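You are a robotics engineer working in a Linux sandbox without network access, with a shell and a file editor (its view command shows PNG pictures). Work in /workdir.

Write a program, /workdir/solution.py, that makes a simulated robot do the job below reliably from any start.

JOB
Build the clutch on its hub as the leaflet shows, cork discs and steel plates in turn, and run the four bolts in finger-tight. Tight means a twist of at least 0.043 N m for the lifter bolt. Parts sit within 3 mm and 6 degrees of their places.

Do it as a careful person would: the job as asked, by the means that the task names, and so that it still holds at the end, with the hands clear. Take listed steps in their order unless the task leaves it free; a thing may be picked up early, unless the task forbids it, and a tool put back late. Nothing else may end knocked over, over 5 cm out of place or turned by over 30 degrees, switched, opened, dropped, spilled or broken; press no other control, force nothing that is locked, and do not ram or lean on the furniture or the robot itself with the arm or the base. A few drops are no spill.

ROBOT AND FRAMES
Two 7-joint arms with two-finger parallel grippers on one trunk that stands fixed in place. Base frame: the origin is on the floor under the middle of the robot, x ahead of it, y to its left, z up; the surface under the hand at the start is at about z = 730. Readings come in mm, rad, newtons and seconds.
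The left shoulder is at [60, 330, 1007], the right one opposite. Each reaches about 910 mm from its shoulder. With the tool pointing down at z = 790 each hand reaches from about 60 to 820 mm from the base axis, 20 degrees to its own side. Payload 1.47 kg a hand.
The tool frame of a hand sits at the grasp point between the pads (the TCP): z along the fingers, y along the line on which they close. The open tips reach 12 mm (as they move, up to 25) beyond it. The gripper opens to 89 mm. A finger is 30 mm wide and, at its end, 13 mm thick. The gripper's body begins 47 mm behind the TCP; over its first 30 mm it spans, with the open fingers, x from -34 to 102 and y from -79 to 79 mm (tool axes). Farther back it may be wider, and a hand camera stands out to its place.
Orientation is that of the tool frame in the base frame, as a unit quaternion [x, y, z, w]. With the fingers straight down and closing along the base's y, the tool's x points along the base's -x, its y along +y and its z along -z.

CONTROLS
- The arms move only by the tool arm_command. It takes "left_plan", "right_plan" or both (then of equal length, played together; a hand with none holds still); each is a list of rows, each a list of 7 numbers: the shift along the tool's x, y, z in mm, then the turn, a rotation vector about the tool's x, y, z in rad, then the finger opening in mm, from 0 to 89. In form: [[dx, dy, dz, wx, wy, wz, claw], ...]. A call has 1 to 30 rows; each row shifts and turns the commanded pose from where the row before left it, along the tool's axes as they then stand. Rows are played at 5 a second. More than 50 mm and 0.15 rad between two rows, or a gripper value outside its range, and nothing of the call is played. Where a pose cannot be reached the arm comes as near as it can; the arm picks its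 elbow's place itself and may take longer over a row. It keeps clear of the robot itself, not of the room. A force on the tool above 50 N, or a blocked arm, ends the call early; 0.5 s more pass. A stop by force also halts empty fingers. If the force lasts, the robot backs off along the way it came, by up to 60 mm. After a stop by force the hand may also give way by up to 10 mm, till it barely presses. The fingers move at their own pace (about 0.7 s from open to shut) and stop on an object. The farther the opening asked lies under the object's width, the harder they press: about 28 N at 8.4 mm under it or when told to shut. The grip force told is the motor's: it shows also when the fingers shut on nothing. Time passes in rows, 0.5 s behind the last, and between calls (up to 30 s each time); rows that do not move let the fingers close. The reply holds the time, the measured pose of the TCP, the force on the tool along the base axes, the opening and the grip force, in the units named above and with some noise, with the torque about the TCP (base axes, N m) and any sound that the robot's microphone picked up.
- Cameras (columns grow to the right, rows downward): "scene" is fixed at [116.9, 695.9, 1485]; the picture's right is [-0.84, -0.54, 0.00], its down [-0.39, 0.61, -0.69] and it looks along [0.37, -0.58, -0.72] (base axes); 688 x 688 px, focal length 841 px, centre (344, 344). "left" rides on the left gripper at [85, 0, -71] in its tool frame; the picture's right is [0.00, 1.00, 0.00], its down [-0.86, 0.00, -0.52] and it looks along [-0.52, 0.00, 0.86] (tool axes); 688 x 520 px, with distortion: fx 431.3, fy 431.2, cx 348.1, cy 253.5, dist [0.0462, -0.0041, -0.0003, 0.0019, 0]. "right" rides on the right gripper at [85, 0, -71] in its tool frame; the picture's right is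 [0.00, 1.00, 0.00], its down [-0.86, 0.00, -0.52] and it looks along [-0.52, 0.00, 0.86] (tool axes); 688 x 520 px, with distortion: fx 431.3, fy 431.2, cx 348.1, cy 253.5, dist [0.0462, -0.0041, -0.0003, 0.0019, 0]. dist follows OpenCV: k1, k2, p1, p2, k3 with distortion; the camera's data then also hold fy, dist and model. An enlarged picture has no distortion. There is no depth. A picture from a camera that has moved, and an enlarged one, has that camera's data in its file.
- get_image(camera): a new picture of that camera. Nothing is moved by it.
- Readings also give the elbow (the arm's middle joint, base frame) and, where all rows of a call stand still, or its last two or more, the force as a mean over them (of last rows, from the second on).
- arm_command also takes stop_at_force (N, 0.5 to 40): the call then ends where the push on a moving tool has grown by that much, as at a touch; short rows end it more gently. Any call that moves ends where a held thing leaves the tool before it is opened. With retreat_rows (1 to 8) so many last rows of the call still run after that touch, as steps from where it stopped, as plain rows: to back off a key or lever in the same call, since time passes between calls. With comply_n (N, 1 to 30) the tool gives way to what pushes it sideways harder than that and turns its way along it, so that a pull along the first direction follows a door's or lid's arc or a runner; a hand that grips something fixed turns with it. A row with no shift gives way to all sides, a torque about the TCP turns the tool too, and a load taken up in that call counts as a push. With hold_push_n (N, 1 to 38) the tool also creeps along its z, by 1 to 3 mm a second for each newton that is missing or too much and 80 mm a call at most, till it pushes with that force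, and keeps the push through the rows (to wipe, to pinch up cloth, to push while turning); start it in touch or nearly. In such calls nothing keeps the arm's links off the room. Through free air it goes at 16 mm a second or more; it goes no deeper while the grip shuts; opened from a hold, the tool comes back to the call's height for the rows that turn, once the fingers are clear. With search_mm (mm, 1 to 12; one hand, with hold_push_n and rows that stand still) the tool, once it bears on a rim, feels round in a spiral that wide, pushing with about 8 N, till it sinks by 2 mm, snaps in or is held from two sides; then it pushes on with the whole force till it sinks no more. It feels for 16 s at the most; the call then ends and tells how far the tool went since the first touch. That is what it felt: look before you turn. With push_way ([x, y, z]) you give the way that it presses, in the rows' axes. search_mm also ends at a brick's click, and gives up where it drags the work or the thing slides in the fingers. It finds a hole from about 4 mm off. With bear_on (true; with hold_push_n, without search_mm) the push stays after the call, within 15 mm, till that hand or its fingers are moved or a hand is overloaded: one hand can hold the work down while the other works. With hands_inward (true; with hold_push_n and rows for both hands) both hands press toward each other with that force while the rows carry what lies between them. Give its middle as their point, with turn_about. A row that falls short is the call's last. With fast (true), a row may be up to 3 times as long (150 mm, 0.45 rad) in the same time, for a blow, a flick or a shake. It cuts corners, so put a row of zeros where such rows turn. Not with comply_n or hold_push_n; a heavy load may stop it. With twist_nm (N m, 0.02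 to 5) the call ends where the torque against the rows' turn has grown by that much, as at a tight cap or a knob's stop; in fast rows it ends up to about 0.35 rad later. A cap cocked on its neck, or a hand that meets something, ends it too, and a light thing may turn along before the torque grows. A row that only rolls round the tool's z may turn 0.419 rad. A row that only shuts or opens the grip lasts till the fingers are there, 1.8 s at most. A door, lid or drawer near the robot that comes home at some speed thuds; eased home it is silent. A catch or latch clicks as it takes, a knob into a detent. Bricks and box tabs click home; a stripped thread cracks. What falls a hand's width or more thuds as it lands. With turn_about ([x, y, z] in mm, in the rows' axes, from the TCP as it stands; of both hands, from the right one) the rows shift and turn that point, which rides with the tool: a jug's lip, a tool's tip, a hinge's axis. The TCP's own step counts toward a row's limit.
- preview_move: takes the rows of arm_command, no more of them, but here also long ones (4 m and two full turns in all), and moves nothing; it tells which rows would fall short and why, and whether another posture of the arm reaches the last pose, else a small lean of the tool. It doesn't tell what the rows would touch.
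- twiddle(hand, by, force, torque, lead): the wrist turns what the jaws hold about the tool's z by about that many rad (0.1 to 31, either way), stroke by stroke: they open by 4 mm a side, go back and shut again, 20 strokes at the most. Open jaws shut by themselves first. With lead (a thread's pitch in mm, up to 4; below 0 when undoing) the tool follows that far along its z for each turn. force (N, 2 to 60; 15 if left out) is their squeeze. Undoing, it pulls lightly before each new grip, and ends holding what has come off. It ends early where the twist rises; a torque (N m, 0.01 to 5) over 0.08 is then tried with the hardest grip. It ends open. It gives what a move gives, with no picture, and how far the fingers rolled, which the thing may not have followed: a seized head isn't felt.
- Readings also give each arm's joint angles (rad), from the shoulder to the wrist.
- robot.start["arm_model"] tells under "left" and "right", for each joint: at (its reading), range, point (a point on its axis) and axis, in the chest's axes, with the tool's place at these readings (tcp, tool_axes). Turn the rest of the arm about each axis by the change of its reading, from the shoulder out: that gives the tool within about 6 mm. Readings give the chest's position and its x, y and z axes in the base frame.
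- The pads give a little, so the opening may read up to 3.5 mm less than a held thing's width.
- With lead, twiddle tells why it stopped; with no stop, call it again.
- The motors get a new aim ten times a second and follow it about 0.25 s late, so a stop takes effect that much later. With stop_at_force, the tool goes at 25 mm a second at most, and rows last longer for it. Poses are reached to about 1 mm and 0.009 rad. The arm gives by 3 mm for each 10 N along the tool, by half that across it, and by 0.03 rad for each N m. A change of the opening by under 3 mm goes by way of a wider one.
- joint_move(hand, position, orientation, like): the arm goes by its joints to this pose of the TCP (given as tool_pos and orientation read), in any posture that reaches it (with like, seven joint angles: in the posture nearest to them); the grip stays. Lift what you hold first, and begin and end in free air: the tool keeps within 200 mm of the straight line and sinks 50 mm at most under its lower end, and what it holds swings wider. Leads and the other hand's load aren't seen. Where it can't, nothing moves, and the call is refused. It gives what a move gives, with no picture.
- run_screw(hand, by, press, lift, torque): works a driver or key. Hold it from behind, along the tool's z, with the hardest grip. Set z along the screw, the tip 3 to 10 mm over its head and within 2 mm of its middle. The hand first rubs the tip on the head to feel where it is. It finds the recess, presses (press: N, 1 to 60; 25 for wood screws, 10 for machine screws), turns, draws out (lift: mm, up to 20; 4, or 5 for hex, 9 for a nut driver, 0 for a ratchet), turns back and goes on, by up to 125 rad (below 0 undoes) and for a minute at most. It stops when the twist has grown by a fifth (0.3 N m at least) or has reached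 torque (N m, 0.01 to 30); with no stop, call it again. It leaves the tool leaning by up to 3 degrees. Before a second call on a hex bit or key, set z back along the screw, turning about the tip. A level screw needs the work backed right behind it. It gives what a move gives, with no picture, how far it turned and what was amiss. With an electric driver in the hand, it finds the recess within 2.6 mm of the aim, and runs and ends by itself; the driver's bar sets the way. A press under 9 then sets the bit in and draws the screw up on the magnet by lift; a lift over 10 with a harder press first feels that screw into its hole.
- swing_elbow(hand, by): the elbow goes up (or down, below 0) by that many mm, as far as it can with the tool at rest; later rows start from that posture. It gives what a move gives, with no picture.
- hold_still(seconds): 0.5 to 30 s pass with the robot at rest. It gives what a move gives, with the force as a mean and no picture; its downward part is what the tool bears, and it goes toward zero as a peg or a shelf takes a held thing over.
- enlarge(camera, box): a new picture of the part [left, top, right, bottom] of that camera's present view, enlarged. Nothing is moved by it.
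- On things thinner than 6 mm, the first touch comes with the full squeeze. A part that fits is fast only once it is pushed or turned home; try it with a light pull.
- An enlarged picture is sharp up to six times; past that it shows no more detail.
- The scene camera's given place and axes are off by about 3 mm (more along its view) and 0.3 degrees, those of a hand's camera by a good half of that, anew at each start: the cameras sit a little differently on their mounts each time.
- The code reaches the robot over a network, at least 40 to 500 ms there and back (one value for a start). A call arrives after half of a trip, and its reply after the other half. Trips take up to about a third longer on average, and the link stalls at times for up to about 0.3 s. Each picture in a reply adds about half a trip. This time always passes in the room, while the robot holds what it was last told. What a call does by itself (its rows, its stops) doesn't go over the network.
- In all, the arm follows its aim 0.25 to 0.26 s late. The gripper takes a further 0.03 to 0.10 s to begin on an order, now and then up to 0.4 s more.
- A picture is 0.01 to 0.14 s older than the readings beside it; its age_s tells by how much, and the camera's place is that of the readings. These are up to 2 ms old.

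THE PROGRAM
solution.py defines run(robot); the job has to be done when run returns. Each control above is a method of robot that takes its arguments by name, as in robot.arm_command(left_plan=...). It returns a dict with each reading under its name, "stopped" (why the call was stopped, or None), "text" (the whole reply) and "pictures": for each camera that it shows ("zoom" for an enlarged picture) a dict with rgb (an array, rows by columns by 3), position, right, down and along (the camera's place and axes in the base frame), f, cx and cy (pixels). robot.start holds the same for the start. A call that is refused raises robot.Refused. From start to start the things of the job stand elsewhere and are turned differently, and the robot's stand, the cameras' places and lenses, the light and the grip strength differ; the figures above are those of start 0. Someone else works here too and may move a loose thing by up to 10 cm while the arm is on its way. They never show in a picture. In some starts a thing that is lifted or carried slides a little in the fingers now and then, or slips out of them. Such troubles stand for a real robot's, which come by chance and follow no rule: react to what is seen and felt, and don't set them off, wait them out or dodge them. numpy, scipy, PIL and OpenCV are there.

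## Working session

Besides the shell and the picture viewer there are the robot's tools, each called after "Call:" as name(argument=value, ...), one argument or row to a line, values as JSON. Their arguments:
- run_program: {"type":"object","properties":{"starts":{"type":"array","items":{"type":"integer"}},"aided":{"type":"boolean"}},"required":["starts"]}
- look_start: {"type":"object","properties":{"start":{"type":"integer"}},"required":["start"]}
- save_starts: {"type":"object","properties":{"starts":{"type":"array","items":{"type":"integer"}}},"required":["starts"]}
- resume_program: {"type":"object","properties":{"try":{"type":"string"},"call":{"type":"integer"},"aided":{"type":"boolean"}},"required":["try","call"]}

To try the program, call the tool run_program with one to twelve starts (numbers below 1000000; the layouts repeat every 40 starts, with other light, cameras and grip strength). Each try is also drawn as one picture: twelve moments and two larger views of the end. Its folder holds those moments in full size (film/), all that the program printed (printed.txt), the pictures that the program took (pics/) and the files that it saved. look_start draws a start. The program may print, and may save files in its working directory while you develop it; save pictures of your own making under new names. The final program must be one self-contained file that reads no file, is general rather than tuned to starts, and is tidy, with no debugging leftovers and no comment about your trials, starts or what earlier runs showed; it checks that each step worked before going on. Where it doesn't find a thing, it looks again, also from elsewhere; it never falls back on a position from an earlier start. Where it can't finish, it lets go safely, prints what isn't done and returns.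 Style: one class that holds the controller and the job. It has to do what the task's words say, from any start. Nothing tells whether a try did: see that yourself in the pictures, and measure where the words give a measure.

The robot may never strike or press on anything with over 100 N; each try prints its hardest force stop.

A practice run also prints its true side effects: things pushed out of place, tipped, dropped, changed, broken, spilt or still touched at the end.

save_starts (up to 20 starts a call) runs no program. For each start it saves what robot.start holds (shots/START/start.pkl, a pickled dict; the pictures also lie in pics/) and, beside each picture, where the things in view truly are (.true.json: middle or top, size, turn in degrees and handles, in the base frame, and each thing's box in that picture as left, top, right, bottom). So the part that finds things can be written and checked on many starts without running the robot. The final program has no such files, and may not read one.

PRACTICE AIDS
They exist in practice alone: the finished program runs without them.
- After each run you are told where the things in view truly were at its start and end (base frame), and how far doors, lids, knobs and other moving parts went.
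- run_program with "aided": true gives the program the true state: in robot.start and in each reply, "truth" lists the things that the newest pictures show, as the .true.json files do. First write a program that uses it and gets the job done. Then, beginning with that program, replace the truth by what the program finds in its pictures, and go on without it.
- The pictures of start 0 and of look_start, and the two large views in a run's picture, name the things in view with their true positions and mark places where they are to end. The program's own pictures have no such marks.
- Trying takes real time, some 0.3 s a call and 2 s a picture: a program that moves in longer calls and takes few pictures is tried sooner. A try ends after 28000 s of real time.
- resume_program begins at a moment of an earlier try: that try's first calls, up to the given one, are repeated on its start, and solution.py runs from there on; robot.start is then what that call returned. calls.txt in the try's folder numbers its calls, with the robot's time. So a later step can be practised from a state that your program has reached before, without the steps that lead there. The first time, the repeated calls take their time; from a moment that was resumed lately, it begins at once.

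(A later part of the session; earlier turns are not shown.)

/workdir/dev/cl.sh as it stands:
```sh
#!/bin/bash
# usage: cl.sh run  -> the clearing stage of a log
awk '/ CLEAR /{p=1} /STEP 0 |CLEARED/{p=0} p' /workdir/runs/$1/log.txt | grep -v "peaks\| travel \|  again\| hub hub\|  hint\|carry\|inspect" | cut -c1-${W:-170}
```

```bash
cd /workdir; for s in 51 53 56 147 71 48; do echo "== $s"; W=175 dev/cl.sh 067_start$s | grep "RAKE\|rake\|END\|GONE\|NEW\|LIMIT\|LOST\|NO \|SHOVE\|REFUSED" | grep -v "rake from\|NEW cork\|GONE cork" | uniq -f 1 -w 60; done
```

```text
== 51
[101/80] RAKE spring [381.58 -37.09 739.35] tilt 0.3 yaw -15.1 sc 0.90 rel [ 1.88 38.09 12.35]
[144/100] NEW bolt [551.36 187.6  735.31] tilt 83.3 yaw -150.3 sc 0.77
[144/100] RAKE spring [381.58 -37.09 739.35] tilt 0.3 yaw -15.1 sc 0.90 rel [ 1.83 38.04 12.35]
[197/119] GONE bolt [314.12 216.61 734.47] tilt 0.5 yaw -29.9 sc 0.00
[199/121] NEW bolt [334.36 206.23 736.29] tilt 70.9 yaw 33.5 sc 0.83
[212/124] RAKE spring [381.58 -37.09 739.35] tilt 0.3 yaw -15.1 sc 0.90 rel [ 1.78 37.95 12.35]
[330/167] NO RAKE left True
[338/169] RAKE spring [381.58 -37.09 739.35] tilt 0.3 yaw -15.1 sc 0.90 rel [ 1.54 37.7  12.35]
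[357/176]   rake stopped at 26.237768595263947 118.06767181732519 [-0.5, -0.3, 0.8]
[369/179] RAKE spring [381.58 -37.09 739.35] tilt 0.3 yaw -15.1 sc 0.90 rel [ 1.58 37.7  12.35]
[389/186] END 630.4 [('spring', 99, 0), ('spring', 261, 1), ('bolt', 214, 0), ('spring', 291, 2), ('spring', 38, 0), ('bolt', 44, 0), ('bolt', 306, 84), ('bolt', 286, 70)]
== 53
[106/85] RAKE spring [ 415.53 -159.33  739.73] tilt 0.2 yaw 30.0 sc 0.73 rel [-14.4  -34.48  12.73]
[424/199]   rake stopped at -92.96135808113317 102.01081332006136 [0.0, -0.5, -0.6]
[438/203] RAKE spring [ 415.53 -159.33  739.73] tilt 0.2 yaw 30.0 sc 0.73 rel [-14.13 -34.2   12.73]
[498/221] END 961.5 [('spring', 127, 0), ('bolt', 142, 1), ('bolt', 134, 0), ('bolt', 68, 1), ('bolt', 202, 0), ('spring', 260, 90), ('spring', 37, 0), ('spring', 197, 0)]
== 56
[87/66] RAKE spring [285.56 -11.52 741.5 ] tilt 0.5 yaw -90.1 sc 0.71 rel [-44.1   13.27  14.5 ]
[124/79] NO TRAVEL right [236.68 -91.86 891.75] [ 0.33 -0.19 -0.93] [ 0.8  -0.46  0.38]
[145/86] RAKE spring [285.56 -11.52 741.5 ] tilt 0.5 yaw -90.1 sc 0.71 rel [-44.03  13.18  14.5 ]
[263/126]   rake stopped at -140.80805555905374 84.85201772906122 [-2.0, -0.3, 3.3]
[275/130] RAKE spring [285.56 -11.52 741.5 ] tilt 0.5 yaw -90.1 sc 0.71 rel [-44.1   13.25  14.5 ]
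[322/148] NO RAKE left True
[332/151] RAKE spring [285.56 -11.52 741.5 ] tilt 0.5 yaw -90.1 sc 0.71 rel [-44.15  13.26  14.5 ]
[349/158] NO RAKE right True
[359/161] RAKE spring [285.56 -11.52 741.5 ] tilt 0.5 yaw -90.1 sc 0.71 rel [-44.16  13.24  14.5 ]
[390/172] END 700.8 [('spring', 157, 90), ('bolt', 304, 0), ('bolt', 288, 0), ('spring', 384, 1), ('bolt', 314, 1), ('spring', 46, 0), ('spring', 200, 4), ('bolt', 289, 0)]
== 147
[92/71] RAKE spring [ 621.15 -103.55  736.83] tilt 0.4 yaw 0.5 sc 0.75 rel [ 40.97 -28.73   9.83]
[126/85] NO RAKE left True
[137/89] RAKE spring [ 620.65 -104.03  737.42] tilt 0.6 yaw 0.7 sc 0.75 rel [ 40.51 -29.15  10.42]
[153/95] NO RAKE right True
[164/99] RAKE spring [ 621.25 -103.74  738.12] tilt 0.7 yaw 0.8 sc 0.75 rel [ 41.03 -28.93  11.12]
[178/105] NO RAKE left True
[188/109] RAKE spring [ 621.35 -104.4   737.39] tilt 0.8 yaw 0.7 sc 0.75 rel [ 41.08 -29.58  10.39]
[209/115]   rake stopped at -25.923392321415555 84.02936593858763 [-1.3, -0.1, 0.8]
[220/118] GONE spring [ 584.97 -132.1   737.97] tilt 0.3 yaw 106.9 sc 0.79
[221/119] GONE spring [ 621.35 -104.4   737.39] tilt 0.8 yaw 0.7 sc 0.75
[234/131] NEW spring [642.65 -59.28 738.07] tilt 90.8 yaw 118.4 sc 0.58
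[275/165] NEW spring [685.29 -71.54 736.58] tilt 90.4 yaw 74.7 sc 0.76
[275/165] END 335.4 [('spring', 142, 0), ('bolt', 147, 1), ('bolt', 108, 0), ('spring', 287, 1), ('bolt', 263, 0), ('bolt', 203, 1), ('spring', 76, 89), ('spring', 95, 90)]
[323/183] GONE steel [ 505.76 -314.57  739.32] tilt 7.0 yaw 6.7 sc 0.77
[327/187] NEW steel [ 530.82 -324.64  740.65] tilt 5.0 yaw 1.2 sc 0.71
[372/205] GONE bolt [ 636.7  -269.74  734.47] tilt 0.7 yaw 0.2 sc 0.00
[374/207] NEW bolt [ 644.99 -269.42  741.92] tilt 105.7 yaw 178.3 sc 0.94
[391/212] GONE steel [ 532.89 -359.78  742.46] tilt 7.7 yaw -1.1 sc 0.73
[392/213] GONE steel [ 533.5  -321.75  739.55] tilt 5.5 yaw 1.4 sc 0.71
[393/214] NEW steel [ 538.99 -337.46  740.61] tilt 6.3 yaw -1.3 sc 0.58
[394/215] NEW steel [ 523.14 -346.97  740.58] tilt 7.7 yaw -7.7 sc 0.80
[426/228] GONE steel [ 521.97 -346.73  740.24] tilt 6.3 yaw -7.5 sc 0.80
[427/229] NEW steel [ 545.15 -330.74  741.15] tilt 4.4 yaw -5.8 sc 0.78
[493/253] GONE steel [ 562.14 -332.28  744.12] tilt 6.4 yaw -3.5 sc 0.58
[495/255] NEW steel [ 529.13 -342.17  740.  ] tilt 6.4 yaw -8.6 sc 0.75
== 71
[97/76] RAKE spring [470.37 -92.83 739.  ] tilt 0.3 yaw 89.7 sc 0.79 rel [40.08 31.83 12.  ]
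[151/98] RAKE spring [470.34 -92.34 739.03] tilt 0.2 yaw 89.7 sc 0.79 rel [40.06 32.11 12.03]
[186/113] GONE spring [470.34 -92.34 739.03] tilt 0.2 yaw 89.7 sc 0.79
[187/114] NEW spring [ 498.98 -127.83  737.75] tilt 100.9 yaw -101.4 sc 0.54
[196/122] RAKE spring [399.9  -98.52 739.32] tilt 0.1 yaw -15.0 sc 0.78 rel [-30.3   26.01  12.32]
[337/183]   rake stopped at -160.77711132489307 101.92815470521758 [-0.8, -0.5, -0.2]
[350/186] RAKE spring [399.9  -98.52 739.32] tilt 0.1 yaw -15.0 sc 0.78 rel [-30.09  26.03  12.32]
[370/196] REFUSED it found no way there; nothing moved
[385/199] RAKE spring [399.9  -98.52 739.32] tilt 0.1 yaw -15.0 sc 0.78 rel [-30.13  26.    12.32]
[433/216] REFUSED it found no way there; nothing moved
[448/219] END 813.2 [('bolt', 102, 1), ('bolt', 253, 0), ('spring', 40, 0), ('spring', 204, 0), ('bolt', 272, 0), ('bolt', 349, 0), ('spring', 78, 101), ('spring', 281, 0)]
== 48
[121/100] RAKE bolt [ 391.86 -172.12  738.56] tilt 0.2 yaw 21.1 sc 1.01 rel [ 11.4  -47.33  10.76]
[167/118] GONE bolt [ 451.74 -118.33  741.25] tilt 77.1 yaw 133.8 sc 0.70
[168/119] NEW bolt [ 447.72 -123.34  731.4 ] tilt 34.3 yaw 148.9 sc 0.72
[180/122] RAKE bolt [ 391.86 -172.12  738.56] tilt 0.2 yaw 21.1 sc 1.01 rel [ 11.57 -47.3   10.76]
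[189/128] NEW steel [555.58 147.6  739.83] tilt 0.9 yaw -10.9 sc 0.58
[214/136] GONE bolt [ 391.86 -172.12  738.56] tilt 0.2 yaw 21.1 sc 1.01
[217/139] NEW bolt [ 463.2  -142.11  735.67] tilt 72.5 yaw -111.1 sc 0.88
[228/149] RAKE bolt [ 447.97 -122.56  731.36] tilt 34.3 yaw 149.1 sc 0.72 rel [62.08  3.71  1.79]
[250/160] RAKE bolt [ 446.56 -123.69  730.5 ] tilt 34.3 yaw 149.2 sc 0.72 rel [60.77  2.54  0.92]
[257/165] SHOVE right bolt [ 461.34 -137.78  731.77] tilt 70.8 yaw -114.0 sc 0.88 rel [ 72.57 -17.22  -2.88] way [0.77 0.64 0.  ] 22.0 slope 45 bite 8 cost 1.4 blockers []
[272/171] RAKE bolt [ 448.   -123.65  730.38] tilt 34.3 yaw 148.9 sc 0.72 rel [62.24  2.69  0.81]
[279/177] SHOVE left bolt [ 473.21 -128.95  731.67] tilt 70.9 yaw -113.7 sc 0.88 rel [84.48 -8.62 -3.  ] way [0.5  0.87 0.  ] 22.0 slope 90 bite 0 cost 0.8 blockers []
[297/184] GONE bolt [ 481.71 -114.23  731.67] tilt 70.9 yaw -113.7 sc 0.88
[298/185] NEW bolt [ 469.01 -116.42  734.64] tilt 71.3 yaw -115.8 sc 0.87
[298/185] RAKE bolt [ 447.24 -123.4   730.51] tilt 34.1 yaw 148.9 sc 0.72 rel [61.45  2.89  0.96]
[311/192] RAKE bolt [ 446.45 -122.53  730.44] tilt 33.9 yaw 149.0 sc 0.72 rel [60.76  3.75  0.9 ]
[318/196] GONE steel [555.58 147.6  739.83] tilt 0.9 yaw -10.9 sc 0.58
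[344/205] GONE bolt [ 446.45 -122.53  730.44] tilt 33.9 yaw 149.0 sc 0.72
[346/207] NEW bolt [ 448.32 -125.37  742.6 ] tilt 104.3 yaw 34.5 sc 0.72
[346/207] END 634.5 [('spring', 298, 0), ('spring', 230, 1), ('bolt', 183, 1), ('spring', 232, 1), ('spring', 193, 90), ('bolt', 221, 0), ('bolt', 82, 70), ('bolt', 70, 104)]
```

```bash
cd /workdir; ls; wc -l src/*; cat src/q_job.py
```

```text
dev
pics
runs
shots
solution.py
src
src_bak_1630
src_bak_1750
src_bak_1915
src_bak_1930
src_bak_1940
src_bak_2020
src_bak_2135
src_bak_2330
start0
view
   114 src/a_base.py
   129 src/b_shapes.py
   294 src/c_fit.py
   117 src/d_hand.py
   230 src/e_room.py
   183 src/f_hint.py
   140 src/m_core.py
   184 src/n_travel.py
   159 src/o_find.py
   295 src/p_handle.py
   386 src/q_job.py
  2231 total

    # --------------------------------------------------------- clearing a way

    def free_spots(self, radius, near):
        """Places with room for a part, best first: on the boards, and for a small part well between their ribs."""
        free = self.area & ~footprint(np.vstack([skin(thing) for thing in [self.hub, *self.loose]]), 6)
        even = cv2.morphologyEx(np.float32(self.ground), cv2.MORPH_GRADIENT, disc(CELL)) == 0
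        room, flat = (CELL * cv2.distanceTransform(np.uint8(mask), cv2.DIST_L2, 3) for mask in (free, even))
        cost = (norm(GRID - near[:2]) / 100 + 3 * (norm(GRID - self.hub.pose[0][:2]) < radius + 180)
                + np.maximum(0, radius + 50 - room) / 10 + 3 * (self.ground == TABLE)
                + np.maximum(0, 26 - flat) / 4 * (radius < 40))
        fits = room > radius + 15
        spots = GRID[fits][np.argsort(cost[fits])]
        while len(spots):
            yield spots[0]
            spots = spots[norm(spots - spots[0]) > 55]

    def parking_poses(self, hand):
        """Poses that hold the load over free spots, as nearly as may be the way it will rest there."""
        load, obstacles = self.load[hand], self.obstacles(hand)

        def unrest(lean):
            axes = hand_axes(0, lean) @ load.held[1]
            tip = tipping(load.kind, axes)
            return norm(tip) + 0.15 * (abs((turn(tip) @ axes)[2, 2]) < 0.8)

        axes = hand_axes(0, min(range(-30, 56), key=unrest))
        tip = tipping(load.kind, axes @ load.held[1])
        axes = turn(tip * (norm(tip) < 0.2)) @ axes
        height = TABLE + 3 - self.lowest(hand, (np.zeros(3), axes))
        for spot in self.free_spots(SHAPES[load.kind].radius, (self.aim[hand][0] + self.hub.pose[0]) / 2):
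            poses = [compose((np.r_[spot, height], about_z(yaw)), (-axes @ load.held[0] * [1, 1, 0], axes))
                     for yaw in range(0, 360, 30)]
            strains = [(self.strain(hand, pose, obstacles, 0.5), pose) for pose in poses
                       if self.room(pose, obstacles, load.width + 9, floor=RIB_TOP) > 5]
            yield from (pose for _, pose in sorted((pair for pair in strains if pair[0] is not None), key=itemgetter(0)))

    def let_go_at(self, hand, tool):
        """The load as it will rest once it is let go at a pose of the tool."""
        load = self.load[hand]
        origin, axes = compose(tool, load.held)
        centre = UP * SHAPES[load.kind].height / 2
        rest = turn(tipping(load.kind, axes)) @ axes
        origin = origin + axes @ centre - rest @ centre
        origin[2] = min(self.lowest(hand, tool), RIB_TOP) - (SURFACES[load.kind] @ rest[2]).min()
        return Record(kind=load.kind, pose=(origin, rest), failures=0, doubt=spread(2, 3, 5, 3))

    def is_handy(self, thing):
        """Whether a thing can be taken with ease from where it lies straight to the hub."""
        return thing.kind not in SLIM or self.best_grip(thing, 6) is not None

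    def park(self, hand):
        """Sets the load down on a free spot of the bench, or failing that where it is."""
        opening = self.load[hand].width + 9
        handy = (pose for pose in islice(self.parking_poses(hand), 60) if self.is_handy(self.let_go_at(hand, pose)))
        any(self.travel(hand, (position + 18 * UP, axes)) or self.has_lost(hand)
            for position, axes in islice(chain(handy, self.parking_poses(hand)), 6))
        if self.holds(hand):
            self.shift(hand, (TABLE - 1 - self.lowest(hand, self.aim[hand])) * UP, 1.5, stop_at_force=2.5)
        thing = self.let_go_at(hand, self.tool(hand))
        log('PARKED', desc(thing), 'z', self.aim[hand][1][:, 2], self.holds(hand))  #D
        self.let_go(hand, opening)
        self.shift(hand, 30 * UP, 6)
        if thing.kind == "bolt" and not stands(thing):
            self.inspect(middle(thing), CLOSE_VIEW)
        else:
            self.loose.append(thing)

    def in_way_of(self, shove, thing):
        """The other loose parts that the hand or the thing would meet in a shove."""
        stops, path = stops_of(shove), middle(thing) + np.outer(np.linspace(0, shove.length, 12), shove.way)
        near = [other for other in without(self.loose, thing) if norm(middle(other) - path[6]) < 250]
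        return [other for other in near if cdist(path, skin(other)).min() < SHAPES[thing.kind].radius + 3
                or any(self.room(stop, balls(skin(other), 0), shove.opening, floor=0) < 1.5 for stop in stops)]

    def best_shove(self, thing):
        """The shove that suits a thing best, with its hand and the parts that are to be moved first, or None."""
        fixed = self.surroundings(*self.loose)
        near = fixed[norm(fixed[:, :3] - middle(thing)) < 260]
        least, best = np.inf, None
        for shove in sorted(shoves_for(thing, near, self.hub), key=attrgetter("cost")):
            if shove.cost >= least:
                break
            stops = stops_of(shove)
            if any(self.room(stop, near, shove.opening, floor=TABLE + 5) < 0 for stop in stops):
                continue
            blockers = self.in_way_of(shove, thing)
            movable = [other for other in blockers if self.off_axis(other) > CORK_TEETH + 3 and other.failures < 4]
            cost = shove.cost + 3 * self.tries_at(shove.start) + 5 * len(blockers) - 3 * len(movable)
            for hand in HANDS if cost < least else ():
                strains = [self.strain(hand, stop, fixed) for stop in (*stops[::3], self.lifted(hand, stops[-1]))]
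                if None not in strains and cost + 0.5 * max(strains) < least:
                    least, best = cost + 0.5 * max(strains), Record(**vars(shove), hand=hand, blockers=movable)
                    best.note = ('SHOVE', hand, desc(thing), 'rel', middle(thing) - self.hub.pose[0], 'way', shove.way, shove.length, 'slope %.0f' % np.degrees(np.arcsin(-shove.start[1][2, 2])), 'bite %.0f' % ((to_world(shove.start, [0, -np.sign(shove.start[1][2, 1]) * shove.opening / 2, tip_reach(shove.opening)]) - middle(thing)) @ unit(shove.start[1][:, 2] * [1, 1, 0])), 'cost %.1f' % least, 'blockers', [(o.kind, (middle(o) - self.hub.pose[0]).round()[:2].tolist()) for o in blockers])  #D
        return best

    def shove(self, thing, shove):
        """Pushes a thing with the side of a finger to where it can be gripped, if the finger gets in behind it."""
        hand, (position, axes), before = shove.hand, shove.start, middle(thing)
        landing, inward = position - shove.inward, unit(shove.inward)
        self.tried.append(shove.start)
        self.make_way_for(hand)
        self.set_claw(hand, shove.opening)
        if not self.travel(hand, (landing - DRAW_BACK * axes[:, 2], axes)):
            return
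        if not self.slide(hand, (landing, axes), 4, stop_at_force=4):
            self.shift(hand, 1.5 * UP)
        log('  landed', self.aim[hand][0] - landing, self.state[hand + '_force'])  #D
        if norm(self.aim[hand][0] - landing) < 7:
            if not self.shift(hand, shove.inward, 1.5, stop_at_force=5):
                self.shift(hand, -1.5 * inward)
            log('  in', self.aim[hand][0] - position, self.state[hand + '_force'])  #D
            if (position - self.aim[hand][0]) @ inward < shove.bite:
                self.shift(hand, shove.length * shove.way, 3, stop_at_force=18)
                log('  shoved', self.aim[hand][0] - position, self.state[hand + '_force'])  #D
                gone = (self.aim[hand][0] - position) @ shove.way - 5
                thing.pose = (thing.pose[0] + gone * shove.way, thing.pose[1])
                self.shift(hand, -3 * shove.way - inward, 3)
            self.shift(hand, -shove.inward, 3, stop_at_force=8)
        self.shift(hand, -DRAW_BACK * axes[:, 2], 6)
        thing.failures = 0
        if not self.look_at(thing) and self.lacks(thing.kind) and over_base(self.hub, before):
            self.peek_under(heading(before + middle(thing) - 2 * self.hub.pose[0]))

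    def raking(self, hand, held, path, obstacles):
        """The least strain with which a hand takes a disc along a path, and its poses for that."""
        choices = [(np.inf, None)]
        for yaw in range(0, 360, 30):
            poses = [compose((point, about_z(yaw)), inverse(held)) for point in path]
            checked = (*poses[:2], *poses[2:-2:2], *poses[-2:])
            if all(self.room(pose, obstacles, 20) > 4 and self.clash(pose, 20) < 0 for pose in checked):
                strains = [self.strain(hand, pose, obstacles) for pose in checked]
                choices += [(max(strains) + 2 * self.tries_at(poses[0]), poses)] if None not in strains else []
        return min(choices, key=itemgetter(0))

    def best_rake(self, thing, disc):
        """The path along which a disc best rakes a thing out, with the parts that are to be moved first, or None."""
        held, fixed = inverse(next(rim_grips(disc)).local), self.surroundings(*self.loose)
        tall = [other for other in without(self.loose, disc) if self.off_axis(other) > CORK_TEETH + 12
                and skin(other)[:, 2].max() > BASE_TOP + 5 and other.failures < 4]
        least, best = np.inf, None
        for path in rake_paths(thing, self.hub):
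            blockers = [other for other in tall if cdist(path[:, :2], skin(other)[:, :2]).min() < CORK_TEETH + 8]
            cost = (min(self.raking(hand, held, path, fixed)[0] for hand in HANDS) + len(blockers)
                    + 2 * max(0, -unit(path[-3] - path[-4])[0]))
            log('  rake from %.0f cost %.1f' % (heading(path[0] - self.hub.pose[0]), cost), [(o.kind, (middle(o) - self.hub.pose[0]).round()[:2].tolist()) for o in blockers])  #D
            if cost < least:
                least, best = cost, Record(path=path, blockers=blockers)
        return best

    def rake(self, hand, path):
        """Takes the disc in a hand along a path under the flange, and out again from wherever it is stopped."""
        poses = self.raking(hand, self.load[hand].held, path, self.obstacles(hand))[1]
        if poses is None or not self.travel(hand, poses[0]):
            self.setbacks.append((hand, "cork"))
            log('NO RAKE', hand, poses is None)  #D
            return
        self.tried.append(poses[0])
        if not self.follow(hand, poses[1:-1], stop_at_force=6) and self.aim[hand][0][2] < poses[1][0][2] + 3:
            offset = (to_world(self.aim[hand], self.load[hand].held[0]) - self.hub.pose[0]) * [1, 1, 0]
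            log('  rake stopped at', heading(offset), norm(offset), self.state[hand + '_force'])  #D
            self.shift(hand, unit(offset) * norm((path[-1] - self.hub.pose[0])[:2]) - offset, 5, stop_at_force=10)
        self.shift(hand, 45 * UP, 6)
        if self.holds(hand):
            self.see_load(hand, spread(2, 1.5, 3, 4))

    def rake_out(self):
        """Frees the small parts under the flange that no grip reaches, with the teeth of the last cork disc."""
        for kind in SLIM:
            self.search(kind, len(POSTS))
        for _ in range(12):
            stuck = [thing for thing in self.loose if thing.kind in SLIM and self.off_axis(thing) < CORK_TEETH + 12
                     and not self.best_grip(thing)]
            if not stuck or not self.search("cork", 1):
                return
            thing = min(stuck, key=attrgetter("failures"))
            log('RAKE', desc(thing), 'rel', middle(thing) - self.hub.pose[0])  #D
            plan = self.best_rake(thing, self.of_kind("cork")[0])
            if plan is None:
                return
            hand = self.take(min(plan.blockers, key=self.effort)) if plan.blockers else self.fetch("cork")
            if hand and not plan.blockers:
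                self.rake(hand, plan.path)
            if hand:
                self.park(hand)
            if not plan.blockers and not self.look_at(thing):
                self.search(thing.kind, len(POSTS))

    # --------------------------------------------------------------- fetching

    def off_axis(self, thing):
        return norm((middle(thing) - self.hub.pose[0])[:2])

    def look_at(self, thing):
        """Takes stock close to a thing; tells whether it is still there."""
        place = middle(thing)
        if thing.kind in SLIM and self.off_axis(thing) < FLANGE + 6 and self.height_of(thing) < FLANGE_TOP:
            self.peek_under(heading(place - self.hub.pose[0]))
        else:
            self.inspect(place, CLOSE_VIEW)
        if any(other is thing for other in self.loose):
            return True
        if not any(norm(middle(other) - place) < 40 for other in self.of_kind(thing.kind)):
            self.inspect(place, OVERVIEW)
        return False

    def is_on_hub(self, thing):
        return self.height_of(thing) > FLANGE_TOP - 2

    def effort(self, thing):
        """How hard a part is to take; one that is left on the hub comes before all others."""
        return (8 * any(lies_on(other, thing) for other in self.loose) - 3 * any(lies_on(thing, other) for other in self.loose)
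                - 1000 * self.is_on_hub(thing) + thing.failures + 2 * (not stands(thing))
                + max(self.off_axis(thing) / 200, (80 - self.off_axis(thing)) / 4))

    def top_of_pile(self, thing):
        for _ in range(4):
            thing = next((other for other in self.loose if lies_on(other, thing)), thing)
        return thing

    def take(self, wanted):
        """One go at a part or at what is in its way, by a grip or else a shove; gives the hand that holds it, or None."""
        if not self.look_at(wanted):
            return None
        thing = self.top_of_pile(wanted)
        grip = self.best_grip(thing)
        shove = self.best_shove(thing) if grip is None or thing.failures % 4 == 3 and thing.kind not in ROUND else None
        if shove: log(*shove.note)  #D
        if shove and not shove.blockers:
            self.shove(thing, shove)
            return None
        if shove:
            thing = min(shove.blockers, key=self.effort)
            grip = self.best_grip(thing) if self.look_at(thing) else None
        elif grip is None and thing is not wanted:
            thing, grip = wanted, self.best_grip(wanted)
        thing.failures += 1 if grip else 4
        if not grip: log('NO GRIP', desc(thing), 'rel', middle(thing) - self.hub.pose[0])  #D
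        if not (grip and self.pick_up(thing, grip)):
            return None
        self.load[grip.hand].final = grip.final
        return grip.hand

    def fetch(self, kind):
        """Picks up a part of a kind so that it can be fitted; gives the hand that holds it, or None."""
        for _ in range(30):
            if not self.search(kind, 1):
                break
            hand = self.take(min(self.of_kind(kind), key=self.effort))
            if hand and self.load[hand].kind == kind and self.load[hand].final:
                return hand
            if hand:
                self.park(hand)
        return None

    # --------------------------------------------------------------- building

    def see_on_hub(self, hand, kind, place):
        """The part that has been let go over a place, with its pose taken against the hub, or None."""
        if not self.view_from(hand, self.hub.pose[0] + DRUM_TOP * UP, 220, (62, 72, 52)):
            return None
        points = skin(self.hub)
        view = self.look(hand, points[points[:, 2] > BASE_TOP + 15], 10)
        seat = Record(kind=kind, pose=compose(self.hub.pose, place))
        hub = fit(view, "hub", self.hub.pose, spread(1.5, 1.5, 0.3, 0.3), [seat, *self.built])
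        rises = np.arange(0, (DRUM_TOP if kind in RINGS else POST_TOP) + 4 - place[0][2], 6)
        found = max((fit(view, kind, compose(hub.pose, (place[0] + rise * UP, place[1])), spread(1, 3, 4, 2),
                         [hub], kind == "spring") for rise in rises), key=attrgetter("score"))
        log('RESULT', desc(found), to_local(hub.pose, found.pose[0]), 'for', place[0], 'hub %.2f' % hub.score)  #D
        found.pose, found.failures = compose(self.hub.pose, compose(inverse(hub.pose), found.pose)), 0
        return found if found.score > LIKELY else None

    def misfit(self, part, place):
        """How far a part is from its place: sideways and upward in mm, tilt and twist in degrees."""
        offset, axes = compose(inverse(compose(self.hub.pose, place)), part.pose)
        twist = 0 if part.kind in SLIM else wrap(heading(axes[:, 0]), SHAPES[part.kind].period)
        return np.array([norm(offset[:2]), offset[2], degrees_between(axes[:, 2], UP), twist])

    def settle(self, hand, part, twist):
        """Presses lightly on both sides of a disc or plate on the drum and turns it back by its twist.

        One finger meets its high side first and draws it outward, off the rim of the drum.
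        """
        self.set_claw(hand, 85)
        high = heading(-part.pose[1][:, 2])
        obstacles, over = self.obstacles(hand), self.hub.pose[0] + (DRUM_TOP + 14 + tip_reach(85)) * UP
        poses = [(over, hand_axes(high + side + aside, 0)) for aside, side in product((0, 25, -25), (90, -90))]
        if any(self.travel(hand, pose) for pose in poses if self.strain(hand, pose, obstacles) is not None):
            self.shift(hand, (self.height_of(part) - DRUM_TOP - 14) * UP, 2, stop_at_force=3)
            x, y, _ = 0.5 * spoke(high) @ self.aim[hand][1]
            rolls = [np.radians(twist) / 4] * 4 if abs(twist) > 2.5 else [0.04, -0.04, -0.04, 0.04]
            rows = [(x, y, 0)] * 3 + [(0, 0, roll) for roll in rolls] + [(-x, -y, 0)] * 3
            self.play(hand, [[dx, dy, 0, 0, 0, roll, 85] for dx, dy, roll in rows], hold_push_n=3)
            self.shift(hand, (over[2] - self.aim[hand][0][2]) * UP, 5)

    def seat(self, hand, kind, place):
        """Checks the part that has been let go and helps it down; tells whether it is in its place."""
        for attempt in range(7):
            part = self.see_on_hub(hand, kind, place) or self.see_on_hub(hand, kind, place)
            if part is None:
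                return False
            miss = self.misfit(part, place)
            if (abs(miss) < (2.4, 2.2, 4.5, 4.5)).all():
                self.built.append(part)
                return True
            log('MISFIT', miss)  #D
            if miss[1] < -2.2 and kind in RINGS:
                return False
            if kind not in RINGS or miss[0] > 4 or attempt == 6:
                break
            self.settle(hand, part, miss[3])
        part.doubt = spread(1.5, 1.5, 2, 2)
        self.loose.append(part)
        return False

    def tighten(self, hand, place):
        """Runs in the bolt that has been let go in its post; tells whether it is there."""
        bolt = Record(kind="bolt", pose=compose(self.hub.pose, place), seen=False, tight=False)
        self.built.append(bolt)
        for worker in (hand, hand, other_than(hand)):
            self.make_way_for(worker)
            bolt.tight = self.run_in(worker, bolt)
            if bolt.tight:
                break
        if not bolt.seen:
            self.built.pop()
        return bolt.seen

    def add_part(self, kind, position):
        """Fetches a part and fits it; tells whether it is in its place."""
        for _ in range(8):
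            hand = self.fetch(kind)
            if hand is None:
                return False
            turned = self.put_on(hand, position)
            if turned is None and self.holds(hand):
                self.setbacks.append((hand, kind))
                self.park(hand)
                continue
            spot = to_world(self.tool(hand), self.load[hand].held[0])
            if self.has_lost(hand): log('LOST', kind, spot, 'rel', spot - self.hub.pose[0])  #D
            self.let_go(hand, self.load[hand].width + RELEASE)
            self.shift(hand, 25 * UP, 8)
            over_hub = turned is not None and norm((spot - self.hub.pose[0])[:2]) < FLANGE
            if over_hub and (self.tighten(hand, turned) if kind == "bolt" else self.seat(hand, kind, turned)):
                return True
            self.inspect(np.r_[spot[:2], TABLE], 330)
        return False

    def build(self):
        """Builds the clutch; gives what is not done, or None."""
        for hand in HANDS:
            self.swing_to(hand, self.ready_pose(hand), self.posture(hand, self.ready_pose(hand)))
            self.set_claw(hand, WIDE_OPEN)
            self.calibrate(hand)
        if not self.find_hub():
            return "the hub was not found, so nothing is built"
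        self.survey()
        for t in sorted(self.loose, key=attrgetter('kind')): log('LOOSE', middle(t), desc(t))  #D
        return self.follow_leaflet()

    def follow_leaflet(self):
        for number, (kind, position) in list(enumerate(STEPS))[len(self.built):]:
            log('STEP', number, kind, self.state['t'], 'cpu %.0f wall %.0f' % (_time.process_time(), wall()), _WAIT)  #D
            if number == LAST_CORK:
                self.rake_out()
            if not self.add_part(kind, position):
                return "these parts are not fitted: " + ", ".join(NAMES[name] for name, _ in STEPS[number:])
        slack = sum(part.kind == "bolt" and not part.tight for part in self.built)
        return f"{slack} of the bolts did not come tight" if slack else None

    def work(self):
        """Does the job, then empties the hands and takes them clear."""
        try:
            undone = self.build()
        except self.robot.Refused as refusal:
            undone = f"the work was broken off with {len(self.built)} of {len(STEPS)} parts fitted ({refusal})"
        for hand in HANDS:
            if self.load[hand]:
                self.park(hand)
            self.rest(hand)
        print(f"Not done: {undone}." if undone else "The clutch is built and its four bolts are finger-tight.")


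def run(robot):
    Clutch(robot).work()
```

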